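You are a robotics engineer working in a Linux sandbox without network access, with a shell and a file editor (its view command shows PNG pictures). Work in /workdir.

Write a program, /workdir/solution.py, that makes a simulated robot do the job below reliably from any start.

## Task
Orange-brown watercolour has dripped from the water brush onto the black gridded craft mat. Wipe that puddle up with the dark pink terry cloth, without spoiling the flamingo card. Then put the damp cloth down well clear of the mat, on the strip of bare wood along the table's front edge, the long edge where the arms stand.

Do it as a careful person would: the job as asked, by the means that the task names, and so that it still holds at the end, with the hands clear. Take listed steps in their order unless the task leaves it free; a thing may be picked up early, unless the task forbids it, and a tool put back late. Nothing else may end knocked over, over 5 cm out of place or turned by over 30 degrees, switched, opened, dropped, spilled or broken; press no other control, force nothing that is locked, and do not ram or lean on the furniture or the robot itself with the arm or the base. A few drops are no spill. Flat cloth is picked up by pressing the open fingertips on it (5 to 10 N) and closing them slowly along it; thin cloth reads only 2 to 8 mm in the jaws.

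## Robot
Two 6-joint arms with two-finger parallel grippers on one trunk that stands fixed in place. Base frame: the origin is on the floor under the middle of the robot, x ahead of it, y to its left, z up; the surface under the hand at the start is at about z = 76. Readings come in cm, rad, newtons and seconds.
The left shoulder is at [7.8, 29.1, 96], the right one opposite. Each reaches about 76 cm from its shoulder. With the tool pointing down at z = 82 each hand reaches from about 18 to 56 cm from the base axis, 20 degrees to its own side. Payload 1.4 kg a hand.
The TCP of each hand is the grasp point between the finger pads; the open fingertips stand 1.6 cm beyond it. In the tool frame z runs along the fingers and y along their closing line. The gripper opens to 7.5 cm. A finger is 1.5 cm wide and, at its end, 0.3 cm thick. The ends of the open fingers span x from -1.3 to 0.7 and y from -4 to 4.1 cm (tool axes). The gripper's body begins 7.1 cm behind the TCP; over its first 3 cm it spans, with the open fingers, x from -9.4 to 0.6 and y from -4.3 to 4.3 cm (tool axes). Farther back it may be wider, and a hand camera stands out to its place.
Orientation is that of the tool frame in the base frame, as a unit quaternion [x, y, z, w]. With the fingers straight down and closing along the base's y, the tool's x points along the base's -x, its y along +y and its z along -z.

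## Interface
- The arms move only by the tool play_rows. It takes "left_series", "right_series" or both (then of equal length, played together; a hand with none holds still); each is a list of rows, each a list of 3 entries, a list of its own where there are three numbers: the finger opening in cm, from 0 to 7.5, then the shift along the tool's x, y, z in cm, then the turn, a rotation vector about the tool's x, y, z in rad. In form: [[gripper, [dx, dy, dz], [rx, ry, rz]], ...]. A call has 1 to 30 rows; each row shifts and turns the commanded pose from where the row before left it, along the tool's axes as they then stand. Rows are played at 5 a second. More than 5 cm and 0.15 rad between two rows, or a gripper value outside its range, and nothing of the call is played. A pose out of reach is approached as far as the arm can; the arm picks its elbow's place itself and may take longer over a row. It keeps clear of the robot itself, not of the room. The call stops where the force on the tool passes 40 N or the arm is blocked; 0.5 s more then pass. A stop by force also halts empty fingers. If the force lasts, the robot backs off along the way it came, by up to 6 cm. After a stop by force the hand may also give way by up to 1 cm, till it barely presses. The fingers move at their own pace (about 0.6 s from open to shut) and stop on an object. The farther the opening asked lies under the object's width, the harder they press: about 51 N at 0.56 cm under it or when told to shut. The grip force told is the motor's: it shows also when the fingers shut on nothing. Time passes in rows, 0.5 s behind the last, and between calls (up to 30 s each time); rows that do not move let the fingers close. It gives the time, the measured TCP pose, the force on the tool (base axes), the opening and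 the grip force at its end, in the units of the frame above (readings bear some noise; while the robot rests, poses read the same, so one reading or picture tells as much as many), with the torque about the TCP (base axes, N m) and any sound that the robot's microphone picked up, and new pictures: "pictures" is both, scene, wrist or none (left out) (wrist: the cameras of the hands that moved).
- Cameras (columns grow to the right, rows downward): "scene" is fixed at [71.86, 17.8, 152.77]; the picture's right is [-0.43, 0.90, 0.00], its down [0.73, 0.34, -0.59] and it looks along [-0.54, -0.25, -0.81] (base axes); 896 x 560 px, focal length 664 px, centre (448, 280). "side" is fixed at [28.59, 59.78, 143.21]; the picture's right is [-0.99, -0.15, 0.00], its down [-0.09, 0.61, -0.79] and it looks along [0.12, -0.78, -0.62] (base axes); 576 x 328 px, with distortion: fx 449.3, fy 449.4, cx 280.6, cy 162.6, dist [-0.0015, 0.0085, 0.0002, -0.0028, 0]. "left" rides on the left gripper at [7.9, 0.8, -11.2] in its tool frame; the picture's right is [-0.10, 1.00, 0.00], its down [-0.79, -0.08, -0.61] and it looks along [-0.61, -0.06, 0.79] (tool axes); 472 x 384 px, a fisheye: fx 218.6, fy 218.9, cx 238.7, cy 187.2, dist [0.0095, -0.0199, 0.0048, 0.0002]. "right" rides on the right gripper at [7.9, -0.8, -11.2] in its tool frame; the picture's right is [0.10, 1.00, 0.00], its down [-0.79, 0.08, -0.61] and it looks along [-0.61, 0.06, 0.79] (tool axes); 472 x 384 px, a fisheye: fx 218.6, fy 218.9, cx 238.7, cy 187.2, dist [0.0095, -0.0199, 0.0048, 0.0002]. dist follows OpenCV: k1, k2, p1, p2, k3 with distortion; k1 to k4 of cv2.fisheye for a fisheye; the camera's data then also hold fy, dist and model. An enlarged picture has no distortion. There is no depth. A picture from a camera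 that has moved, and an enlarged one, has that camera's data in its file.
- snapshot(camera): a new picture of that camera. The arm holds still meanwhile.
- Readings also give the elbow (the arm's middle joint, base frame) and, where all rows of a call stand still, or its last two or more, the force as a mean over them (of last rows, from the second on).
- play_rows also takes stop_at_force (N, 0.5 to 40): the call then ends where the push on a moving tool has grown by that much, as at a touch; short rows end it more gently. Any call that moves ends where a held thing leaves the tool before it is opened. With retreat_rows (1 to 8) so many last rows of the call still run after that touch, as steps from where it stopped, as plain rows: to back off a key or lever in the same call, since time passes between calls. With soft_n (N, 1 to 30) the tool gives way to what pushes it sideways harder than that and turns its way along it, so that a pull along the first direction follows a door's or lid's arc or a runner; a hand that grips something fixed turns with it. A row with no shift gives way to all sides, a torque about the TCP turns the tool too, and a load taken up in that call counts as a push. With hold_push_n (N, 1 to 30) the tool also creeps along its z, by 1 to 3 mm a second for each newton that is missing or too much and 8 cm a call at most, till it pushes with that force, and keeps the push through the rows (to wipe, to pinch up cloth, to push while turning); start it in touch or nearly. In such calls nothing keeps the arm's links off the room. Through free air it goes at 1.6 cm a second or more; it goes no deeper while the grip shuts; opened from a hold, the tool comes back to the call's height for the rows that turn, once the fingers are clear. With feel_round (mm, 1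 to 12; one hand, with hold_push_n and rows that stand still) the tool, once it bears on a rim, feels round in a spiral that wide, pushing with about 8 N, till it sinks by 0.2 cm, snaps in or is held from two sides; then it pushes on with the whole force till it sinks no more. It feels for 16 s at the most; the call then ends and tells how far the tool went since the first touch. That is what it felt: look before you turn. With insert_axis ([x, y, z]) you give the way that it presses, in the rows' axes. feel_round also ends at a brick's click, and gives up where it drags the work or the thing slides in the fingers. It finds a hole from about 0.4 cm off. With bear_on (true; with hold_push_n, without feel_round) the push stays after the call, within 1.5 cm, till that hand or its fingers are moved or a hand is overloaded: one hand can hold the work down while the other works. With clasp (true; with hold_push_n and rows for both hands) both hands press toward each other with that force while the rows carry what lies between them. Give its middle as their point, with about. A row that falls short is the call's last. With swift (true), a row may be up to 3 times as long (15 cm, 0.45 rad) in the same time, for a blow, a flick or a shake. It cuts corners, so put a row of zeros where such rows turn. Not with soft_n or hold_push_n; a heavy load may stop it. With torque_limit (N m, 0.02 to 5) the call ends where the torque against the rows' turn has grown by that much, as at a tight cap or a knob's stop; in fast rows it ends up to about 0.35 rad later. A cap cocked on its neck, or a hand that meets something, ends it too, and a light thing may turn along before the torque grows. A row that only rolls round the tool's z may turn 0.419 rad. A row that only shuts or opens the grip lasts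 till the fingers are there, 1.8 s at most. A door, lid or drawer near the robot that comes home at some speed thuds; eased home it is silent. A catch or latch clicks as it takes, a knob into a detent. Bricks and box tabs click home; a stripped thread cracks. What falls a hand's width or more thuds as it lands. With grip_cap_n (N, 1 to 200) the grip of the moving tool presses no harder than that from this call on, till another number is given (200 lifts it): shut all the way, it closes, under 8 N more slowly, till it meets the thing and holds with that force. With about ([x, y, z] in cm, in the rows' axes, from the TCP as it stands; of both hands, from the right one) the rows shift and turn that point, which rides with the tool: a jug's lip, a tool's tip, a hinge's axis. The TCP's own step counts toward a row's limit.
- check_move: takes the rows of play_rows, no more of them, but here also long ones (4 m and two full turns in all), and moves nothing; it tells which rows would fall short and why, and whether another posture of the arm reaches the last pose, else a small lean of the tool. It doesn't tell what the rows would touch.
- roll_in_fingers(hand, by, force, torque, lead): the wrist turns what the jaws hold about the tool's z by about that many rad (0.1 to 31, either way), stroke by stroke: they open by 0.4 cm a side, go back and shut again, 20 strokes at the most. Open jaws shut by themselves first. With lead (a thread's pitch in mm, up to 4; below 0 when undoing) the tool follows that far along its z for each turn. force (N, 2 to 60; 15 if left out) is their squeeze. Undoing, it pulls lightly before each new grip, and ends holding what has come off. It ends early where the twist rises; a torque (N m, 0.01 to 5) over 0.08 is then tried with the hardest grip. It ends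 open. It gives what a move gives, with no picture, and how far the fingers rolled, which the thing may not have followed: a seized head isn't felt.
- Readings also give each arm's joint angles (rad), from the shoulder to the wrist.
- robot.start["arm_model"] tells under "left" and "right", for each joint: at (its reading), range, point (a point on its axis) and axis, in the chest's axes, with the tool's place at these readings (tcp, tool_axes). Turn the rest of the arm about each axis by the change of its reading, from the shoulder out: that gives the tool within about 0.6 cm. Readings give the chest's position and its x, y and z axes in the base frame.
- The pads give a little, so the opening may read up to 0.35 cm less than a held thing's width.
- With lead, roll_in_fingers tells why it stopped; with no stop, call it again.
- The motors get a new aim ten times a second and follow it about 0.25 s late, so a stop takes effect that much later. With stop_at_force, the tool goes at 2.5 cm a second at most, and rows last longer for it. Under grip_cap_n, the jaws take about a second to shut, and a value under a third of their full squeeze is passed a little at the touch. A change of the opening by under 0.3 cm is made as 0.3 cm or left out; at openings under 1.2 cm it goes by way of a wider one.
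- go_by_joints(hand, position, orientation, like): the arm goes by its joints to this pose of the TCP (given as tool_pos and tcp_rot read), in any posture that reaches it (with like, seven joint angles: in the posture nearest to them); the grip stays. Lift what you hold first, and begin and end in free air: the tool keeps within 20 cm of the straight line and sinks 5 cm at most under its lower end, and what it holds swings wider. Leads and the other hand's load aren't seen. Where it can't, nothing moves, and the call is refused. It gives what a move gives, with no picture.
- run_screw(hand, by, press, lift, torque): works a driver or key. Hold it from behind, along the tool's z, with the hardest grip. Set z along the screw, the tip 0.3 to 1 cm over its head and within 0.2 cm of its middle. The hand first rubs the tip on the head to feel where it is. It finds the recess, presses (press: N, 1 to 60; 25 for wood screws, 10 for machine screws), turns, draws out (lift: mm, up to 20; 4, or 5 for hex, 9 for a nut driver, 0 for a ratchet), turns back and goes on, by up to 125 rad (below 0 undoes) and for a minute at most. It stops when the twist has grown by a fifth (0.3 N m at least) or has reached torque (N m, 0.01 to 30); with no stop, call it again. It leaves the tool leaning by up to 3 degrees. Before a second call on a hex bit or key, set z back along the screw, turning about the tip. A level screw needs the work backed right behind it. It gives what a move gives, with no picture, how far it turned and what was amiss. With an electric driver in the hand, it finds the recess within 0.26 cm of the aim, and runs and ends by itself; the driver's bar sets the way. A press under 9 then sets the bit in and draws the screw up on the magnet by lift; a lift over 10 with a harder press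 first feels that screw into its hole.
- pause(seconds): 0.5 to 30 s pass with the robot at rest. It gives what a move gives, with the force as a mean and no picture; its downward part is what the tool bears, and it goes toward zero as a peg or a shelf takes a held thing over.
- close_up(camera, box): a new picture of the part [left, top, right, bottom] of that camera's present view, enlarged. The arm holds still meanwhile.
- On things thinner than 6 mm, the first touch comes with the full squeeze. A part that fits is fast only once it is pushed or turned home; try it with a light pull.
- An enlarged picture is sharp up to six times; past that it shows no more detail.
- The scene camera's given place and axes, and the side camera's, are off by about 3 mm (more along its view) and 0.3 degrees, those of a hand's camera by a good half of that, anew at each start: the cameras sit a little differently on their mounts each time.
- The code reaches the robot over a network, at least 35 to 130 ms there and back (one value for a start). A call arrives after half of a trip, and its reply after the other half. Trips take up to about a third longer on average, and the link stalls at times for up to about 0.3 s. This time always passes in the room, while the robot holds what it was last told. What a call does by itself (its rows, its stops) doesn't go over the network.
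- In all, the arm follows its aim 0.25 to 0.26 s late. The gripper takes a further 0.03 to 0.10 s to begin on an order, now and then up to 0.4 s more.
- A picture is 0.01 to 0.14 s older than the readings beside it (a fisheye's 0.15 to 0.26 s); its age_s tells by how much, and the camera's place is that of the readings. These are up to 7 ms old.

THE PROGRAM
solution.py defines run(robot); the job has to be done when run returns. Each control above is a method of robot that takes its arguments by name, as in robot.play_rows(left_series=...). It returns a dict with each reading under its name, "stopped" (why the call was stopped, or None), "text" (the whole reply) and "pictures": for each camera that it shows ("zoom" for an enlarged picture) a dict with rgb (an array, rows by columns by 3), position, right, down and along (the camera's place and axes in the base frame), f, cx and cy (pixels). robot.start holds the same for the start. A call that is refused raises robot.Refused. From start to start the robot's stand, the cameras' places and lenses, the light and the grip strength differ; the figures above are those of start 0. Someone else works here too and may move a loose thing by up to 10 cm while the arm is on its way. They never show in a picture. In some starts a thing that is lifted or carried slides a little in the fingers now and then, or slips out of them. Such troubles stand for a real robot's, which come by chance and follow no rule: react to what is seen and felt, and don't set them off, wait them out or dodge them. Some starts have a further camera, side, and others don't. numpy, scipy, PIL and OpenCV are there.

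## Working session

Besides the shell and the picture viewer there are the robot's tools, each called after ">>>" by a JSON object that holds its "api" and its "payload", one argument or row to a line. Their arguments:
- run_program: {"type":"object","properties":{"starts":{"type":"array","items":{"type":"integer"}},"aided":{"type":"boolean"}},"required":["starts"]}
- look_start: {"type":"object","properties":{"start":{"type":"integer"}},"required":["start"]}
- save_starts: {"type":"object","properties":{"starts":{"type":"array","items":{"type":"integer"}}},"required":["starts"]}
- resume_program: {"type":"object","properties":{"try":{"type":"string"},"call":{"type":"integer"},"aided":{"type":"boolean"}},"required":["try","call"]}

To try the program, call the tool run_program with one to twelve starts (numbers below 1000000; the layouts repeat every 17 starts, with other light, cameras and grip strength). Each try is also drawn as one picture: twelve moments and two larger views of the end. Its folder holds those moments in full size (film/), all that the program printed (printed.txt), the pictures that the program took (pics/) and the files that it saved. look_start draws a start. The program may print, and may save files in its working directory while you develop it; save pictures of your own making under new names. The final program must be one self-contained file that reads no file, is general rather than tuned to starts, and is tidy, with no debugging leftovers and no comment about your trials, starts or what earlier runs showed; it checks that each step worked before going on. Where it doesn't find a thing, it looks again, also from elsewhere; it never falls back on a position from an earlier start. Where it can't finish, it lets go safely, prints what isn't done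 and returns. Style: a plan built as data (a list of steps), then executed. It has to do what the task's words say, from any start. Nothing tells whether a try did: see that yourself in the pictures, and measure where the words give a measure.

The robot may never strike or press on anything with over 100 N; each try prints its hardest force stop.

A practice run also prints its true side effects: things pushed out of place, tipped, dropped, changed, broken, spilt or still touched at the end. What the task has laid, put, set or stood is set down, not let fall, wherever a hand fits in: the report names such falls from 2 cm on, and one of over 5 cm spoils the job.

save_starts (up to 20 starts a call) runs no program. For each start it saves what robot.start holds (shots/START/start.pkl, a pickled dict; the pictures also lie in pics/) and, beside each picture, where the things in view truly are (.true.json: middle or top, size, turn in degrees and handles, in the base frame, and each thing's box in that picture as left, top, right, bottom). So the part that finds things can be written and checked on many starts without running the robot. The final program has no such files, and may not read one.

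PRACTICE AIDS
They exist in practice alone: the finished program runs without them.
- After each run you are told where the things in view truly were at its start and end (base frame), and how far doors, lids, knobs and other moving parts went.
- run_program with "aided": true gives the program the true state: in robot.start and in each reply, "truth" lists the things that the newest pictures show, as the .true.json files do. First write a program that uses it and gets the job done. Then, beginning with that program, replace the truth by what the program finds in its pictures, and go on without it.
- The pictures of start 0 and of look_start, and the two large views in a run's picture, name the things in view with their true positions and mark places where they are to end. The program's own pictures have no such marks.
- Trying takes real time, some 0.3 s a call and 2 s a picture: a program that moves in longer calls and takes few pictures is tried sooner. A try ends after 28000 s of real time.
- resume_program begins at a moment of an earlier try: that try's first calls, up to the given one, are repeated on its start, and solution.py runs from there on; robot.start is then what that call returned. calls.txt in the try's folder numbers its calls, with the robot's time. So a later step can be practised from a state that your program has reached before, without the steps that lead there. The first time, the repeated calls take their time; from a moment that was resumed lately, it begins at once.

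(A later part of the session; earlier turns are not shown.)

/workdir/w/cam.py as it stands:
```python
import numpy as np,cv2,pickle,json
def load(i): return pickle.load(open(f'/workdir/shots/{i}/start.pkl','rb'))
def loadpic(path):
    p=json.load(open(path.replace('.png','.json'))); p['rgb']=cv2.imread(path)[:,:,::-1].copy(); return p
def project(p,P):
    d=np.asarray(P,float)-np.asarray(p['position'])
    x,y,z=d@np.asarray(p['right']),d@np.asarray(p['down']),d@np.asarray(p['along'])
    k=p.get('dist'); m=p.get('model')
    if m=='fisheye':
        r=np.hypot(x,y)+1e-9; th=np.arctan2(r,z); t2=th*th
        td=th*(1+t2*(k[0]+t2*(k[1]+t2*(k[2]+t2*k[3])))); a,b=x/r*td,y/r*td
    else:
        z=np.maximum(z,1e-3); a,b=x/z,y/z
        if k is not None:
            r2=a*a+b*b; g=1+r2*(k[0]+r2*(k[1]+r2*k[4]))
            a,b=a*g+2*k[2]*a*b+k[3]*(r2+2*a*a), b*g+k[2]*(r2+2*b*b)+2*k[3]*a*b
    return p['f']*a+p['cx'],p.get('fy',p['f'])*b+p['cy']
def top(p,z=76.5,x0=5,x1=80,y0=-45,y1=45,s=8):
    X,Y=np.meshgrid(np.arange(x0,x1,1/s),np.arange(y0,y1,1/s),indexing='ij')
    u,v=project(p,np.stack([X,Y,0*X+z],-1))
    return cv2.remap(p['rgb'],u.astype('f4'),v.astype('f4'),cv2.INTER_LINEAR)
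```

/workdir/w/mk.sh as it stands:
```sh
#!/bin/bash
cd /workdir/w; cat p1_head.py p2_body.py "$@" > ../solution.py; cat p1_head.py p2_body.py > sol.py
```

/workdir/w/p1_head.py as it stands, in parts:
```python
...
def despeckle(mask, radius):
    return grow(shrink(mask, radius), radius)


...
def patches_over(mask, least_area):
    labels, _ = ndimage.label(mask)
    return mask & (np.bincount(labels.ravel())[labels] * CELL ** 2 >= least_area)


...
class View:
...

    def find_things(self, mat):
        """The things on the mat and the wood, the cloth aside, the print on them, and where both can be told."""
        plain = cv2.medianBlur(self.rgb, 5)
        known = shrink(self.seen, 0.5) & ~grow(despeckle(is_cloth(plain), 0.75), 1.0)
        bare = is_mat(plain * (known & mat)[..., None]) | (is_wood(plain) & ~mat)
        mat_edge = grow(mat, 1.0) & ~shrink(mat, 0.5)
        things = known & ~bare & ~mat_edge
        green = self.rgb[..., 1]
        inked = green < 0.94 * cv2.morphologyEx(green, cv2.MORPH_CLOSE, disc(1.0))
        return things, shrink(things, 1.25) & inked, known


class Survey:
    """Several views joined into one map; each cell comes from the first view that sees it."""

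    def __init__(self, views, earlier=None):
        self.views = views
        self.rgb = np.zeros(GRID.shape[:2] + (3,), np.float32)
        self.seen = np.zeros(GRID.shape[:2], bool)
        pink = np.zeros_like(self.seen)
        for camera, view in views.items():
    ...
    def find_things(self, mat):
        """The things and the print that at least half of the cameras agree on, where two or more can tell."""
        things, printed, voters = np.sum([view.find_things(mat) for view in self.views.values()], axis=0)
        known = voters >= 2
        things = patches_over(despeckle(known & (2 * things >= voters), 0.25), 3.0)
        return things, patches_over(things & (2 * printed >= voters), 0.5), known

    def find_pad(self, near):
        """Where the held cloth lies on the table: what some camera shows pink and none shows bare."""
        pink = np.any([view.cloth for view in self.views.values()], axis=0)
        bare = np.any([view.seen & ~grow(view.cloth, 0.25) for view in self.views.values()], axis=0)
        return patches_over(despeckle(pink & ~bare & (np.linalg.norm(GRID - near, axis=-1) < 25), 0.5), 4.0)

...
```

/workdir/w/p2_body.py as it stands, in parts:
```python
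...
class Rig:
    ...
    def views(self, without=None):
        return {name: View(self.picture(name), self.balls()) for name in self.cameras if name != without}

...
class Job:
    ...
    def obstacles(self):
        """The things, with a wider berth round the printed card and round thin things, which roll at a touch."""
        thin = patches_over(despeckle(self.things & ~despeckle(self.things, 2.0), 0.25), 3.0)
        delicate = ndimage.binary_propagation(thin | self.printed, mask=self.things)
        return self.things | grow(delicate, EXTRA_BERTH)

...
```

>>> {"api": "run_program", "payload": {
  "starts": [17,18,19,25,26,27],
  "aided": true
}}

```text
start 17: the program ran to its end; ended at 114 s after 110 calls; force stops 0; side effects: none; picture: runs/008_start17/film.png
truly, at the start (base frame, cm): terry cloth middle [54.4, -1.8, 77.2], its own corners [[55.6, 7.7, 76.8], [52.9, -6.9, 76.8], [53.1, -15.2, 77.2], [50.5, 5.9, 78.1]], 52% lying open; table front strip top [22.5, 8.0, 76.0], turned -90.0 degrees; blank white card middle [41.7, -11.6, 76.5], its own corners [[37.5, -17.2, 76.5], [45.7, -17.3, 76.5], [45.9, -6.0, 76.5], [37.7, -5.9, 76.5]], 100% lying open; water brush middle [41.4, 13.1, 77.2], turned 147.0 degrees; sponge middle [43.0, -27.5, 77.6]; brush head middle [47.0, 17.2, 77.2], turned 151.0 degrees; pen cap middle [44.6, 25.0, 77.1], turned -103.0 degrees; pen cap middle [45.6, 26.1, 77.1], turned 74.0 degrees; pen cap middle [43.6, 29.6, 77.1], turned -105.0 degrees; pen cap middle [46.0, 27.5, 77.1], turned -95.0 degrees; flamingo card middle [51.9, 15.2, 76.5], its own corners [[45.7, 18.5, 76.5], [46.8, 10.4, 76.5], [58.0, 11.9, 76.5], [56.9, 20.0, 76.5]], 100% lying open; ink mixing dish middle [55.5, -23.5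, 77.3], turned -90.0 degrees; melon brush pen middle [49.9, 23.6, 77.0], turned -103.0 degrees; glass craft mat middle [55.0, 7.9, 76.2], turned -90.0 degrees; rosehip brush pen middle [51.0, 24.7, 77.0], turned 74.0 degrees; harbour brush pen middle [48.9, 28.0, 77.0], turned -105.0 degrees
truly, at the end (base frame, cm): terry cloth middle [24.5, 8.1, 78.1], its own corners [[24.2, 15.5, 76.3], [24.0, 5.0, 76.2], [20.2, 3.1, 76.3], [20.6, 14.7, 78.9]], 26% lying open; table front strip top [22.5, 8.0, 76.0], turned -90.0 degrees; sponge middle [43.0, -27.5, 77.6]; pen cap middle [43.6, 29.6, 77.1], turned -105.0 degrees; pen cap middle [44.6, 25.0, 77.1], turned -103.0 degrees; pen cap middle [45.6, 26.1, 77.1], turned 74.0 degrees; pen cap middle [46.0, 27.5, 77.1], turned -95.0 degrees; water brush middle [41.4, 13.1, 77.2], turned 147.0 degrees; blank white card middle [41.7, -11.6, 76.5], its own corners [[37.5, -17.2, 76.5], [45.7, -17.3, 76.5], [45.9, -6.0, 76.5], [37.7, -5.9, 76.5]], 100% lying open; brush head middle [47.0, 17.2, 77.2], turned 151.0 degrees; harbour brush pen middle [48.9, 28.0, 77.0], turned -105.0 degrees; melon brush pen middle [49.9, 23.6, 77.0], turned -103.0 degrees; lagoon brush pen middle [50.6, 28.8, 77.0], turned 72.0 degrees; blue card middle [43.5, 43.5, 76.0], its own corners [[37.6, 47.2, 76.0], [38.1, 39.0, 76.0], [49.4, 39.8, 76.0], [48.9, 48.0, 76.0]], 100% lying open; rosehip brush pen middle [51.0, 24.7, 77.0], turned 74.0 degrees; foxglove brush pen middle [51.3, 26.0, 77.0], turned -95.0 degrees
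truly, parts that move: dial turns from 0 (shut) to 355 (open) degrees: 0 at the start, 0 to 0 on the way, 0 at the end
Done.

start 18: the program ran to its end; ended at 69 s after 70 calls; force stops 0; side effects: none; picture: runs/008_start18/film.png
truly, at the start (base frame, cm): terry cloth middle [54.4, -6.8, 77.2], its own corners [[55.6, 2.7, 76.8], [52.9, -11.9, 76.8], [53.1, -20.2, 77.2], [50.4, 0.9, 78.1]], 52% lying open; table front strip top [22.5, 3.0, 76.0], turned -90.0 degrees; water brush middle [41.4, 8.1, 77.2], turned 147.0 degrees; blank white card middle [41.7, -16.6, 76.5], its own corners [[37.5, -22.2, 76.5], [45.7, -22.3, 76.5], [45.9, -11.0, 76.5], [37.7, -10.9, 76.5]], 100% lying open; brush head middle [47.0, 12.2, 77.2], turned 151.0 degrees; pen cap middle [44.6, 20.0, 77.1], turned -103.0 degrees; pen cap middle [45.6, 21.1, 77.1], turned 74.0 degrees; pen cap middle [43.6, 24.6, 77.1], turned -105.0 degrees; sponge middle [43.0, -32.5, 77.6]; pen cap middle [46.0, 22.5, 77.1], turned -95.0 degrees; flamingo card middle [51.9, 10.2, 76.5], its own corners [[45.7, 13.5, 76.5], [46.8, 5.4, 76.5], [58.0, 6.9, 76.5], [56.9, 15.0, 76.5]], 100% lying open; pen cap middle [45.3, 25.4, 77.1], turned 72.0 degrees; melon brush pen middle [49.9, 18.6, 77.0], turned -103.0 degrees; harbour brush pen middle [48.9, 23.0, 77.0], turned -105.0 degrees; rosehip brush pen middle [50.9, 19.7, 77.0], turned 74.0 degrees; foxglove brush pen middle [51.3, 21.0, 77.0], turned -95.0 degrees
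truly, at the end (base frame, cm): terry cloth middle [24.2, 3.9, 78.2], its own corners [[17.3, 11.7, 76.3], [22.7, 0.9, 76.3], [21.2, -2.0, 76.3], [20.6, 10.0, 77.7]], 28% lying open; table front strip top [22.5, 3.0, 76.0], turned -90.0 degrees; sponge middle [43.0, -32.5, 77.6]; pen cap middle [43.6, 24.6, 77.1], turned -105.0 degrees; blank white card middle [41.7, -16.6, 76.5], its own corners [[37.5, -22.2, 76.5], [45.7, -22.3, 76.5], [45.9, -11.0, 76.5], [37.7, -10.9, 76.5]], 100% lying open; pen cap middle [45.3, 25.4, 77.1], turned 72.0 degrees; pen cap middle [44.6, 20.0, 77.1], turned -103.0 degrees; pen cap middle [45.6, 21.1, 77.1], turned 74.0 degrees; pen cap middle [46.0, 22.5, 77.1], turned -95.0 degrees; blue card middle [43.5, 38.5, 76.0], its own corners [[37.6, 42.2, 76.0], [38.1, 34.0, 76.0], [49.4, 34.8, 76.0], [48.9, 43.0, 76.0]], 100% lying open; water brush middle [41.4, 8.1, 77.2], turned 147.0 degrees; harbour brush pen middle [48.9, 23.0, 77.0], turned -105.0 degrees; brush head middle [47.0, 12.2, 77.2], turned 151.0 degrees; lagoon brush pen middle [50.6, 23.8, 77.0], turned 72.0 degrees; melon brush pen middle [49.9, 18.6, 77.0], turned -103.0 degrees; rosehip brush pen middle [50.9, 19.7, 77.0], turned 74.0 degrees
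Done.

start 19: the program ran to its end; ended at 65 s after 70 calls; force stops 0; side effects: none; picture: runs/008_start19/film.png
truly, at the start (base frame, cm): terry cloth middle [59.4, -1.8, 77.2], its own corners [[60.6, 7.7, 76.8], [57.9, -6.9, 76.8], [58.1, -15.2, 77.2], [55.5, 5.9, 78.1]], 52% lying open; table front strip top [27.5, 8.0, 76.0], turned -90.0 degrees; water brush middle [46.4, 13.1, 77.2], turned 147.0 degrees; pen cap middle [49.6, 25.0, 77.1], turned -103.0 degrees; brush head middle [52.0, 17.2, 77.2], turned 151.0 degrees; pen cap middle [48.6, 29.6, 77.1], turned -105.0 degrees; pen cap middle [50.6, 26.1, 77.1], turned 74.0 degrees; pen cap middle [51.0, 27.5, 77.1], turned -95.0 degrees; pen cap middle [50.3, 30.4, 77.1], turned 72.0 degrees; melon brush pen middle [54.9, 23.6, 77.0], turned -103.0 degrees; harbour brush pen middle [53.9, 28.0, 77.0], turned -105.0 degrees; rosehip brush pen middle [56.0, 24.7, 77.0], turned 74.0 degrees; flamingo card middle [56.9, 15.2, 76.5], its own corners [[50.7, 18.5, 76.5], [51.8, 10.3, 76.5], [63.0, 11.9, 76.5], [61.9, 20.0, 76.5]], 100% lying open; foxglove brush pen middle [56.3, 26.0, 77.0], turned -95.0 degrees; lagoon brush pen middle [55.6, 28.7, 77.0], turned 72.0 degrees; blank white card middle [46.7, -11.6, 76.5], its own corners [[42.5, -17.2, 76.5], [50.7, -17.3, 76.5], [50.9, -6.0, 76.5], [42.7, -5.9, 76.5]], 100% lying open
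truly, at the end (base frame, cm): terry cloth middle [27.9, 6.8, 78.0], its own corners [[24.2, 11.9, 76.3], [24.7, 3.5, 76.3], [25.8, -1.6, 76.6], [23.9, 7.8, 78.2]], 28% lying open; table front strip top [27.5, 8.0, 76.0], turned -90.0 degrees; sponge middle [48.0, -27.5, 77.6]; pen cap middle [48.6, 29.6, 77.1], turned -105.0 degrees; pen cap middle [49.6, 25.0, 77.1], turned -103.0 degrees; water brush middle [46.4, 13.1, 77.2], turned 147.0 degrees; blank white card middle [46.7, -11.6, 76.5], its own corners [[42.5, -17.2, 76.5], [50.7, -17.3, 76.5], [50.9, -6.0, 76.5], [42.7, -5.9, 76.5]], 100% lying open; pen cap middle [50.6, 26.1, 77.1], turned 74.0 degrees; pen cap middle [50.3, 30.4, 77.1], turned 72.0 degrees; pen cap middle [51.0, 27.5, 77.1], turned -95.0 degrees; brush head middle [52.0, 17.2, 77.2], turned 151.0 degrees; harbour brush pen middle [53.9, 28.0, 77.0], turned -105.0 degrees; blue card middle [48.5, 43.5, 76.0], its own corners [[42.6, 47.2, 76.0], [43.1, 39.0, 76.0], [54.4, 39.8, 76.0], [53.9, 48.0, 76.0]], 100% lying open; melon brush pen middle [54.9, 23.6, 77.0], turned -103.0 degrees
Done.

start 25: the program ran to its end; ended at 75 s after 71 calls; force stops 0; side effects: none; picture: runs/008_start25/film.png
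truly, at the start (base frame, cm): terry cloth middle [59.4, -1.8, 77.2], its own corners [[60.6, 7.7, 76.8], [57.9, -6.9, 76.8], [58.1, -15.2, 77.2], [55.5, 5.9, 78.1]], 52% lying open; table front strip top [27.5, 8.0, 76.0], turned -90.0 degrees; water brush middle [46.4, 13.1, 77.2], turned 147.0 degrees; brush head middle [52.0, 17.2, 77.2], turned 151.0 degrees; pen cap middle [49.6, 25.0, 77.1], turned -103.0 degrees; pen cap middle [50.6, 26.1, 77.1], turned 74.0 degrees; pen cap middle [48.6, 29.6, 77.1], turned -105.0 degrees; pen cap middle [51.0, 27.5, 77.1], turned -95.0 degrees; pen cap middle [50.3, 30.4, 77.1], turned 72.0 degrees; melon brush pen middle [54.9, 23.6, 77.0], turned -103.0 degrees; flamingo card middle [56.9, 15.2, 76.5], its own corners [[50.7, 18.5, 76.5], [51.8, 10.3, 76.5], [63.0, 11.9, 76.5], [61.9, 20.0, 76.5]], 100% lying open; harbour brush pen middle [53.9, 28.0, 77.0], turned -105.0 degrees; rosehip brush pen middle [56.0, 24.7, 77.0], turned 74.0 degrees; foxglove brush pen middle [56.3, 26.0, 77.0], turned -95.0 degrees; lagoon brush pen middle [55.6, 28.7, 77.0], turned 72.0 degrees; glass craft mat middle [60.0, 7.9, 76.2], turned -90.0 degrees
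truly, at the end (base frame, cm): terry cloth middle [27.8, 6.5, 77.6], its own corners [[24.1, 12.2, 76.3], [23.3, 6.0, 76.6], [27.4, -3.8, 76.8], [24.6, 6.6, 78.3]], 35% lying open; table front strip top [27.5, 8.0, 76.0], turned -90.0 degrees; sponge middle [48.0, -27.5, 77.6]; pen cap middle [48.6, 29.6, 77.1], turned -105.0 degrees; pen cap middle [49.6, 25.0, 77.1], turned -103.0 degrees; water brush middle [46.4, 13.1, 77.2], turned 149.0 degrees; pen cap middle [50.6, 26.1, 77.1], turned 74.0 degrees; pen cap middle [50.3, 30.4, 77.1], turned 72.0 degrees; pen cap middle [51.0, 27.5, 77.1], turned -95.0 degrees; blank white card middle [46.7, -11.6, 76.5], its own corners [[42.5, -17.2, 76.5], [50.7, -17.3, 76.5], [50.9, -6.0, 76.5], [42.7, -5.9, 76.5]], 100% lying open; brush head middle [52.0, 17.2, 77.2], turned 153.0 degrees; harbour brush pen middle [53.9, 28.0, 77.0], turned -105.0 degrees; blue card middle [48.5, 43.5, 76.0], its own corners [[42.6, 47.2, 76.0], [43.1, 39.0, 76.0], [54.4, 39.8, 76.0], [53.9, 48.0, 76.0]], 100% lying open; melon brush pen middle [54.9, 23.6, 77.0], turned -103.0 degrees
Done.

start 26: the program ran to its end; ended at 76 s after 70 calls; force stops 0; side effects: none; picture: runs/008_start26/film.png
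truly, at the start (base frame, cm): terry cloth middle [54.4, -1.8, 77.2], its own corners [[55.6, 7.7, 76.8], [52.9, -6.9, 76.8], [53.1, -15.2, 77.2], [50.4, 5.9, 78.1]], 52% lying open; table front strip top [22.5, 8.0, 76.0], turned -90.0 degrees; water brush middle [41.4, 13.1, 77.2], turned 147.0 degrees; blank white card middle [41.7, -11.6, 76.5], its own corners [[37.5, -17.2, 76.5], [45.7, -17.3, 76.5], [45.9, -6.0, 76.5], [37.7, -5.9, 76.5]], 100% lying open; pen cap middle [44.6, 25.0, 77.1], turned -103.0 degrees; brush head middle [47.0, 17.2, 77.2], turned 151.0 degrees; pen cap middle [45.6, 26.1, 77.1], turned 74.0 degrees; pen cap middle [43.6, 29.6, 77.1], turned -105.0 degrees; pen cap middle [46.0, 27.5, 77.1], turned -95.0 degrees; pen cap middle [45.3, 30.4, 77.1], turned 72.0 degrees; melon brush pen middle [49.9, 23.6, 77.0], turned -103.0 degrees; harbour brush pen middle [48.8, 28.0, 77.0], turned -105.0 degrees; rosehip brush pen middle [50.9, 24.8, 77.0], turned 74.0 degrees; flamingo card middle [51.9, 15.2, 76.5], its own corners [[45.7, 18.5, 76.5], [46.8, 10.4, 76.5], [58.0, 11.9, 76.5], [56.9, 20.0, 76.5]], 100% lying open; foxglove brush pen middle [51.3, 26.0, 77.0], turned -95.0 degrees; lagoon brush pen middle [50.6, 28.8, 77.0], turned 72.0 degrees
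truly, at the end (base frame, cm): terry cloth middle [23.8, 8.2, 77.5], its own corners [[23.8, 15.1, 76.3], [21.8, 3.0, 78.2], [22.7, -3.7, 76.6], [18.6, 14.5, 78.0]], 38% lying open; table front strip top [22.5, 8.0, 76.0], turned -90.0 degrees; sponge middle [43.0, -27.5, 77.6]; pen cap middle [43.6, 29.6, 77.1], turned -105.0 degrees; pen cap middle [44.6, 25.0, 77.1], turned -103.0 degrees; pen cap middle [45.6, 26.1, 77.1], turned 74.0 degrees; pen cap middle [45.3, 30.4, 77.1], turned 72.0 degrees; water brush middle [41.4, 13.1, 77.2], turned 147.0 degrees; pen cap middle [46.0, 27.5, 77.1], turned -95.0 degrees; blank white card middle [41.7, -11.6, 76.5], its own corners [[37.5, -17.2, 76.5], [45.7, -17.3, 76.5], [45.9, -6.0, 76.5], [37.7, -5.9, 76.5]], 100% lying open; brush head middle [47.0, 17.2, 77.2], turned 151.0 degrees; harbour brush pen middle [48.8, 28.0, 77.0], turned -105.0 degrees; melon brush pen middle [49.9, 23.6, 77.0], turned -103.0 degrees; lagoon brush pen middle [50.6, 28.8, 77.0], turned 72.0 degrees; rosehip brush pen middle [50.9, 24.8, 77.0], turned 74.0 degrees; blue card middle [43.5, 43.5, 76.0], its own corners [[37.6, 47.2, 76.0], [38.1, 39.0, 76.0], [49.4, 39.8, 76.0], [48.9, 48.0, 76.0]], 100% lying open
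Done.

start 27: the program ran to its end; ended at 68 s after 70 calls; force stops 0; side effects: none; picture: runs/008_start27/film.png
truly, at the start (base frame, cm): terry cloth middle [54.4, -6.8, 77.2], its own corners [[55.6, 2.7, 76.8], [52.9, -11.9, 76.8], [53.1, -20.2, 77.2], [50.4, 0.9, 78.1]], 52% lying open; table front strip top [22.5, 3.0, 76.0], turned -90.0 degrees; blank white card middle [41.7, -16.6, 76.5], its own corners [[37.5, -22.2, 76.5], [45.7, -22.3, 76.5], [45.9, -11.0, 76.5], [37.7, -10.9, 76.5]], 100% lying open; water brush middle [41.4, 8.1, 77.2], turned 147.0 degrees; brush head middle [47.0, 12.2, 77.2], turned 151.0 degrees; sponge middle [43.0, -32.5, 77.6]; flamingo card middle [51.9, 10.2, 76.5], its own corners [[45.7, 13.5, 76.5], [46.8, 5.4, 76.5], [58.0, 6.9, 76.5], [56.9, 15.0, 76.5]], 100% lying open; melon brush pen middle [49.9, 18.6, 77.0], turned -103.0 degrees; harbour brush pen middle [48.9, 23.0, 77.0], turned -105.0 degrees; rosehip brush pen middle [50.9, 19.7, 77.0], turned 74.0 degrees; foxglove brush pen middle [51.3, 21.0, 77.0], turned -95.0 degrees; lagoon brush pen middle [50.6, 23.8, 77.0], turned 72.0 degrees; ink mixing dish middle [55.5, -28.5, 77.3], turned -90.0 degrees; glass craft mat middle [55.0, 2.9, 76.2], turned -90.0 degrees; blue card middle [43.5, 38.5, 76.0], its own corners [[37.6, 42.2, 76.0], [38.1, 34.0, 76.0], [49.4, 34.8, 76.0], [48.9, 43.0, 76.0]], 100% lying open; water brush cap middle [56.0, 31.5, 78.0], turned -90.0 degrees
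truly, at the end (base frame, cm): terry cloth middle [23.0, 3.3, 77.7], its own corners [[20.6, 8.1, 76.3], [22.4, -0.7, 79.2], [18.1, -5.9, 76.5], [18.2, 8.5, 78.9]], 32% lying open; table front strip top [22.5, 3.0, 76.0], turned -90.0 degrees; sponge middle [43.0, -32.5, 77.6]; blank white card middle [41.7, -16.6, 76.5], its own corners [[37.5, -22.2, 76.5], [45.7, -22.3, 76.5], [45.9, -11.0, 76.5], [37.7, -10.9, 76.5]], 100% lying open; blue card middle [43.5, 38.5, 76.0], its own corners [[37.6, 42.2, 76.0], [38.1, 34.0, 76.0], [49.4, 34.8, 76.0], [48.9, 43.0, 76.0]], 100% lying open; water brush middle [41.4, 8.1, 77.2], turned 149.0 degrees; harbour brush pen middle [48.9, 23.0, 77.0], turned -105.0 degrees; brush head middle [47.0, 12.2, 77.2], turned 153.0 degrees; lagoon brush pen middle [50.6, 23.8, 77.0], turned 72.0 degrees; melon brush pen middle [49.9, 18.6, 77.0], turned -103.0 degrees; rosehip brush pen middle [50.9, 19.7, 77.0], turned 74.0 degrees; foxglove brush pen middle [51.3, 21.0, 77.0], turned -95.0 degrees; ink mixing dish middle [55.5, -28.5, 77.3], turned -90.0 degrees; gift box lid middle [43.5, 53.0, 78.8], turned -94.0 degrees; flamingo card middle [51.9, 10.2, 76.5], its own corners [[45.7, 13.5, 76.5], [46.8, 5.4, 76.5], [58.0, 6.9, 76.5], [56.9, 15.0, 76.5]], 100% lying open
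Done.
```

```bash
cd /workdir; for s in 17 18 19 25 26 27; do echo == $s; grep -E "^stain|choose_pinch" runs/008_start$s/log.txt; done; grep -v "^choose_lane" runs/008_start17/log.txt | sed -n 8,50p | cut -c1-130; cat > w/cat.py <<'E'
import sys,glob,cv2,numpy as np
ims=[]
for f in sorted(glob.glob(f'/workdir/runs/{sys.argv[1]}*/pads.jpg')):
    im=cv2.imread(f); cv2.putText(im,f.split('/')[-2][9:],(120,18),0,.6,(255,0,0),2); ims.append(im)
im=np.vstack(ims); 
if len(sys.argv)>2: im=cv2.resize(im,None,fx=float(sys.argv[2]),fy=float(sys.argv[2]),interpolation=cv2.INTER_AREA)
cv2.imwrite('/workdir/w/t.jpg',im)
E
python3 w/cat.py 008_start1
```

```text
== 17
choose_pinch Pinch(hand='right', place=array([54. , -1.5]), heading=85, lean=32)
stain max 0.076 [6.9, 4.1, 2.8, 1.3, 0.0] seen 189.1875
stain max 0.009 [0.0, 0.0, 0.0, 0.0, 0.0] seen 188.5625
== 18
choose_pinch Pinch(hand='right', place=array([54.5, -6.5]), heading=85, lean=24)
stain max 0.011 [0.4, 0.0, 0.0, 0.0, 0.0] seen 104.25
== 19
choose_pinch Pinch(hand='right', place=array([59.5, -2. ]), heading=60, lean=36)
stain max 0.017 [4.4, 0.0, 0.0, 0.0, 0.0] seen 176.875
== 25
choose_pinch Pinch(hand='right', place=array([60., -2.]), heading=55, lean=36)
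stain max 0.018 [1.8, 0.0, 0.0, 0.0, 0.0] seen 182.8125
== 26
choose_pinch Pinch(hand='right', place=array([54.5, -2.5]), heading=80, lean=28)
stain max 0.037 [2.8, 0.8, 0.3, 0.0, 0.0] seen 176.3125
== 27
choose_pinch Pinch(hand='right', place=array([54. , -7.5]), heading=85, lean=20)
stain max 0.008 [0.0, 0.0, 0.0, 0.0, 0.0] seen 186.4375
22.6 r n=27 push=5 pos=[54.55, -0.18, 78.84] F=[0.7, -0.6, 8.8] op=0.9 gf=21.1  
      cloth [55.0, -0.6, 77.5] lo [ 51.5 -13.9  76.8] hi [61.8  8.6 77.7] 0.4
24.4 r n=6 push=None pos=[53.31, -0.57, 81.98] F=[-0.5, -0.7, -2.9] op=0.86 gf=20.4  
      cloth [54.0, -1.1, 78.7] lo [ 48.2 -13.3  76.8] hi [60.7  8.  78.9] 0.35
26.2 r n=6 push=None pos=[51.65, -1.36, 90.75] F=[1.6, 0.7, -1.6] op=0.86 gf=20.4  
      cloth [51.8, -0.8, 86.2] lo [45.5 -8.2 79.6] hi [55.7  9.1 87.7] 0.22
30.2 r n=14 push=None pos=[41.53, 1.62, 91.96] F=[-5.4, -5.3, -2.0] op=0.86 gf=20.6  
      cloth [41.8, 1.7, 87.2] lo [36.8 -3.3 81.6] hi [50.4  7.3 88.4] 0.2
34.2 r n=17 push=None pos=[41.99, 2.03, 80.25] F=[-1.0, -0.6, 2.3] op=0.86 gf=19.8  
      cloth [42.1, 1.6, 78.3] lo [35.  -4.3 76.6] hi [51.8  5.2 79.4] 0.26
36.2 r n=7 push=3 pos=[42.09, 2.11, 79.75] F=[-1.9, -1.4, 4.0] op=0.86 gf=20.1  
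      cloth [42.1, 1.6, 78.2] lo [33.4 -4.3 76.6] hi [51.7  5.2 78.9] 0.26
stroke from [42.1  2.1] wanted [ 6.  -0.2] chosen [5.  0.8] room 0.0 pad area 145.25 [33.5 -4.5] [52.5  7. ]
38.3 r n=5 push=None pos=[47.34, 3.54, 79.69] F=[-7.3, -7.0, 3.4] op=0.86 gf=19.6  
      cloth [46.4, 2.7, 78.2] lo [35.2 -2.8 76.3] hi [56.4  6.4 78.9] 0.3
stroke from [47.3  3.5] wanted [-8.7 -0.9] chosen [-8.5  0.8] room 0.0 pad area 162.5625 [35.2 -3. ] [57.5  8. ]
40.8 r n=7 push=None pos=[40.97, 5.21, 79.6] F=[8.4, 6.1, 2.3] op=0.86 gf=19.8  
      cloth [40.8, 4.2, 78.0] lo [29.8 -1.2 76.4] hi [51.4  7.9 78.9] 0.29
stroke from [41.   5.2] wanted [ 7.  -4.8] chosen [ 6.  -1.5] room 0.0 pad area 159.1875 [29.8 -1.2] [51.8  9.5]
43.3 r n=7 push=None pos=[47.17, 4.58, 79.67] F=[-10.4, -8.9, 1.7] op=0.86 gf=20.0  
      cloth [46.0, 4.2, 78.0] lo [34.1 -1.5 76.7] hi [57.6  7.6 78.9] 0.31
stroke from [47.2  4.6] wanted [-8.7 -3.5] chosen [-8.4 -1.2] room 0.0 pad area 172.75 [34.  -1.8] [57.5 10. ]
45.8 r n=7 push=None pos=[40.83, 4.37, 79.58] F=[5.4, 4.0, 4.6] op=0.86 gf=20.1  
      cloth [40.7, 3.9, 77.9] lo [30.  -1.9 76.6] hi [51.3  7.9 79. ] 0.29
stroke from [40.8  4.4] wanted [ 7.4 -0.9] chosen [ 7.4 -1.7] room 0.0 pad area 160.375 [30. -2.] [51.8  9.5]
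48.4 r n=8 push=None pos=[48.45, 3.59, 79.71] F=[-0.6, 0.9, 1.9] op=0.86 gf=19.8  
      cloth [47.3, 3.2, 78.0] lo [35.3 -2.4 76.8] hi [58.4  6.6 78.9] 0.31
stroke from [48.5  3.6] wanted [-9.7  0.5] chosen [-9.7  1. ] room 0.0 pad area 176.25 [35.  -2.5] [58.8  9. ]
51.3 r n=9 push=None pos=[40.67, 5.49, 79.6] F=[5.6, 3.7, 3.4] op=0.86 gf=20.4  
      cloth [40.3, 4.7, 77.9] lo [29.  -0.8 76.3] hi [51.2  8.2 78.9] 0.3
stroke from [40.7  5.5] wanted [ 4.2 -3.8] chosen [ 3.2 -3.6] room 0.0 pad area 167.0 [29. -1.] [51.5 10.5]
53.4 r n=5 push=None pos=[44.21, 3.07, 79.68] F=[-5.8, -3.6, 3.1] op=0.86 gf=20.0  
      cloth [43.1, 3.0, 77.9] lo [31.2 -2.8 76.5] hi [54.2  6.6 78.9] 0.31
55.0 r n=5 push=None pos=[44.15, 3.24, 85.29] F=[-0.5, -0.9, -1.7] op=0.86 gf=19.7  
      cloth [43.9, 3.2, 80.7] lo [34.3 -2.2 76.6] hi [54.3  8.  81.1] 0.25
56.4 r n=4 push=None pos=[43.86, 3.01, 90.83] F=[5.2, 3.4, -1.1] op=0.86 gf=20.2  
      cloth [44.4, 3.2, 86.0] lo [38.  -1.4 80.1] hi [53.9  7.4 86.9] 0.2
choose_spot Spot(place=array([23.5,  8. ]), heading=np.float64(88.99737379600609), lean=16)
58.2 r n=6 push=None pos=[29.13, 3.2, 91.09] F=[4.0, 4.9, 1.1] op=0.86 gf=20.3  
      cloth [29.4, 3.5, 86.3] lo [23.4 -1.4 80.5] hi [38.5  8.1 87.2] 0.21
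61.7 r n=14 push=None pos=[23.88, 8.15, 91.55] F=[-2.3, -4.6, -1.4] op=0.86 gf=20.7  
      cloth [23.8, 8.4, 86.5] lo [19.4  2.2 80.5] hi [27.  17.6 87.6] 0.2
stain max 0.076 [6.9, 4.1, 2.8, 1.3, 0.0] seen 189.1875
```

View /workdir/w/t.jpg

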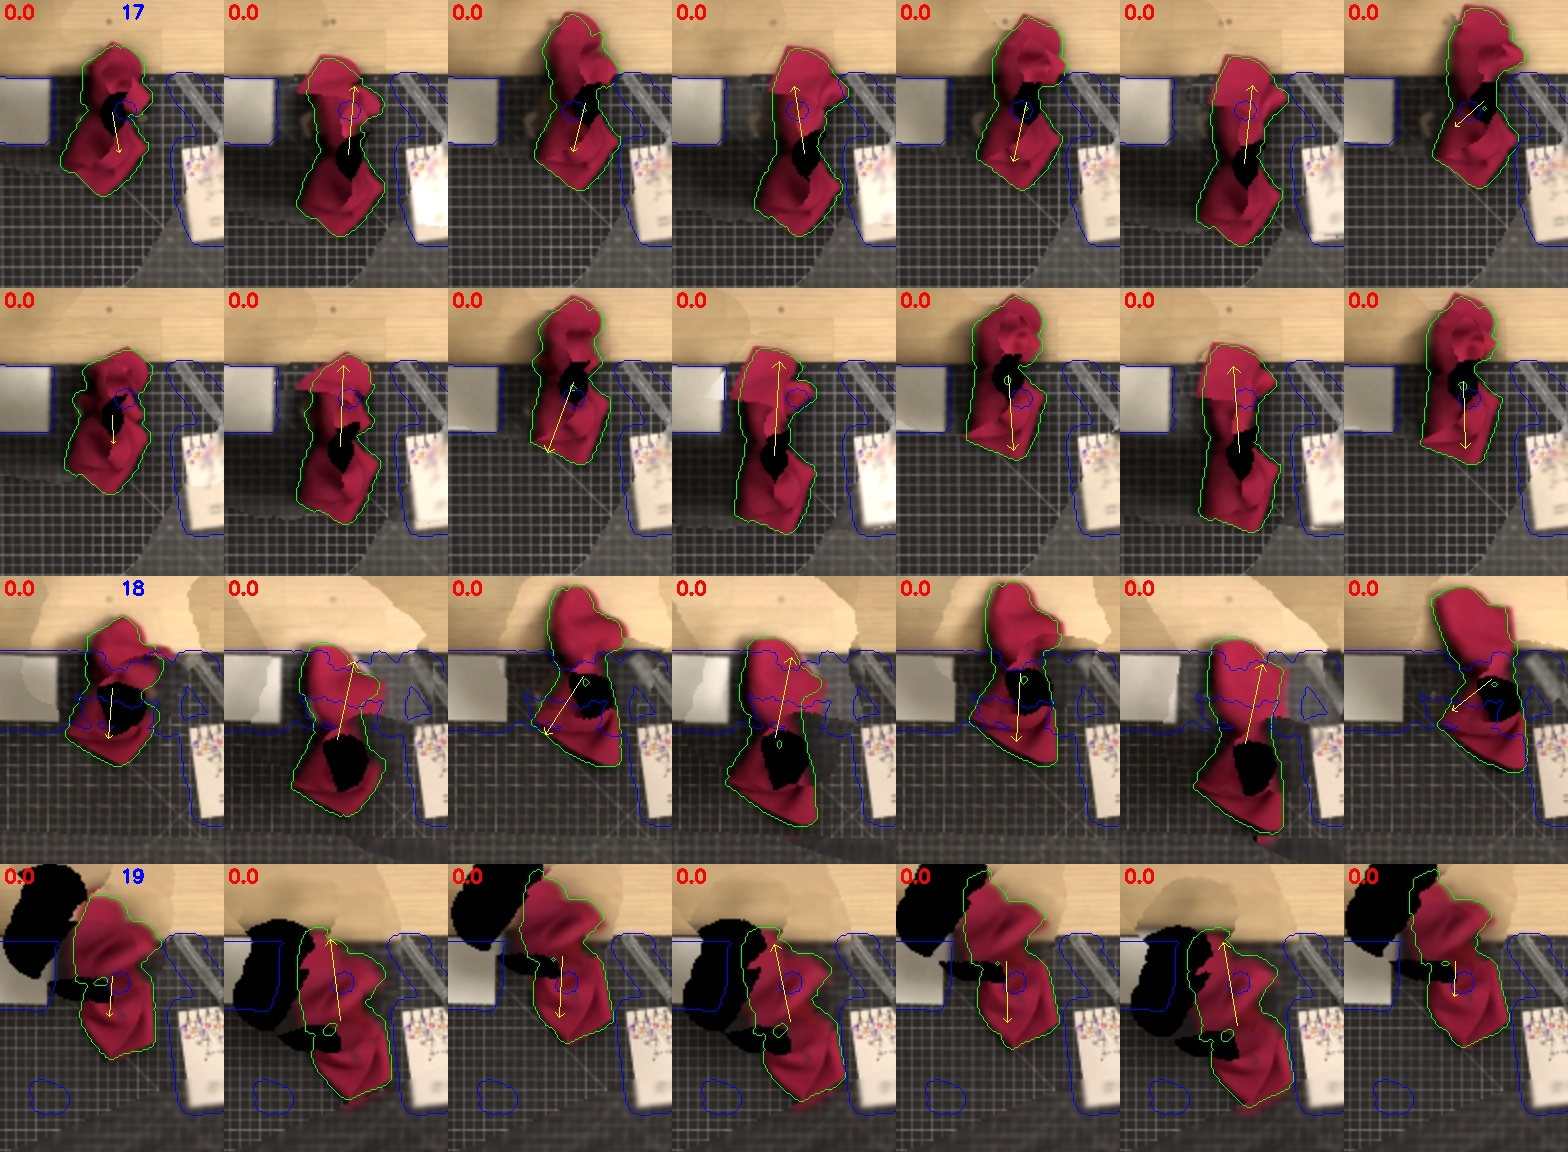

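```bash
cd /workdir/w; python3 - <<'E'
s=open('p1_head.py').read()
def rep(a,b):
    global s
    assert s.count(a)==1,a
    s=s.replace(a,b)
a=s.index('    def find_things(self, mat):',s.index('class Survey')); b=s.index('    def find_pad')
s=s[:a]+'''    def find_things(self, mat):
        """The things and the print that two cameras agree on, as glare shows in one only, and where two can tell."""
        things, printed, known = np.sum([view.find_things(mat) for view in self.views.values()], axis=0) >= 2
        return patches_over(despeckle(things, 0.25), 3.0), patches_over(printed, 0.5), known

'''+s[b:]
open('p1_head.py','w').write(s)
s=open('p2_body.py').read()
rep("ndimage.binary_propagation(thin | self.printed, mask=self.things)","ndimage.binary_propagation((thin | self.printed) & self.things, mask=self.things)")
open('p2_body.py','w').write(s)
E
./mk.sh dbg.py
cat > replay.py <<'E'
import sys,glob,pickle,os,numpy as np
from cam import loadpic
class Fake:
    class Refused(Exception): pass
    def __init__(s,d,drop=()):
        s.r=pickle.load(open(d+'/readings.pkl','rb')); s.aided='truth' in s.r[0]
        s.p=[f for f in sorted(glob.glob(d+'/pics/*.png')) if '/000_' not in f]; s.drop=drop
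        s.start={k:v for k,v in s.r[0].items() if k!='truth'}; s.start['pictures']={f.split('_')[-1][:-4]:0 for f in glob.glob(d+'/pics/000_*.png') if f.split('_')[-1][:-4] not in drop}
        s.start['left_tool_pos']=[30,15,99]
    def pic(s,c):
        while s.p and s.p[0].split('_')[-1][:-4] in s.drop: s.p.pop(0)
        if not s.p or not s.p[0].endswith(c+'.png'): raise s.Refused(f'replay differs {c} {s.p[:1]}')
        p=loadpic(s.p.pop(0))
        return {'pictures':{c:{k:np.array(v) if isinstance(v,list) else v for k,v in p.items()}}}
    def snapshot(s,camera): return s.pic(camera)
    def close_up(s,camera,box): return s.pic('zoom')
    def play_rows(s,**k):
        if s.aided: s.pic('scene')
        if not s.r: raise s.Refused('end')
        return s.r.pop(0)
if __name__=='__main__':
  for d in sorted(glob.glob('/workdir/runs/'+sys.argv[1]+'*')):
    o='/workdir/w/rp/'+os.path.basename(d); os.makedirs(o,exist_ok=True); os.chdir(o)
    g={'__name__':'x'}; exec(open('/workdir/solution.py').read(),g); print(d[-11:],end=' '); g['run'](Fake(d,sys.argv[2:]))
E
sed -i "s#f'/workdir/runs/{sys.argv\[1\]}#f'/workdir/{sys.argv[1]}#" cat.py; python3 replay.py 008; rm -rf rp/008_start17; python3 cat.py w/rp/008
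```

```text
008_start17 Done.
008_start18 Done.
008_start19 Done.
008_start25 Done.
008_start26 Done.
008_start27 Done.
```

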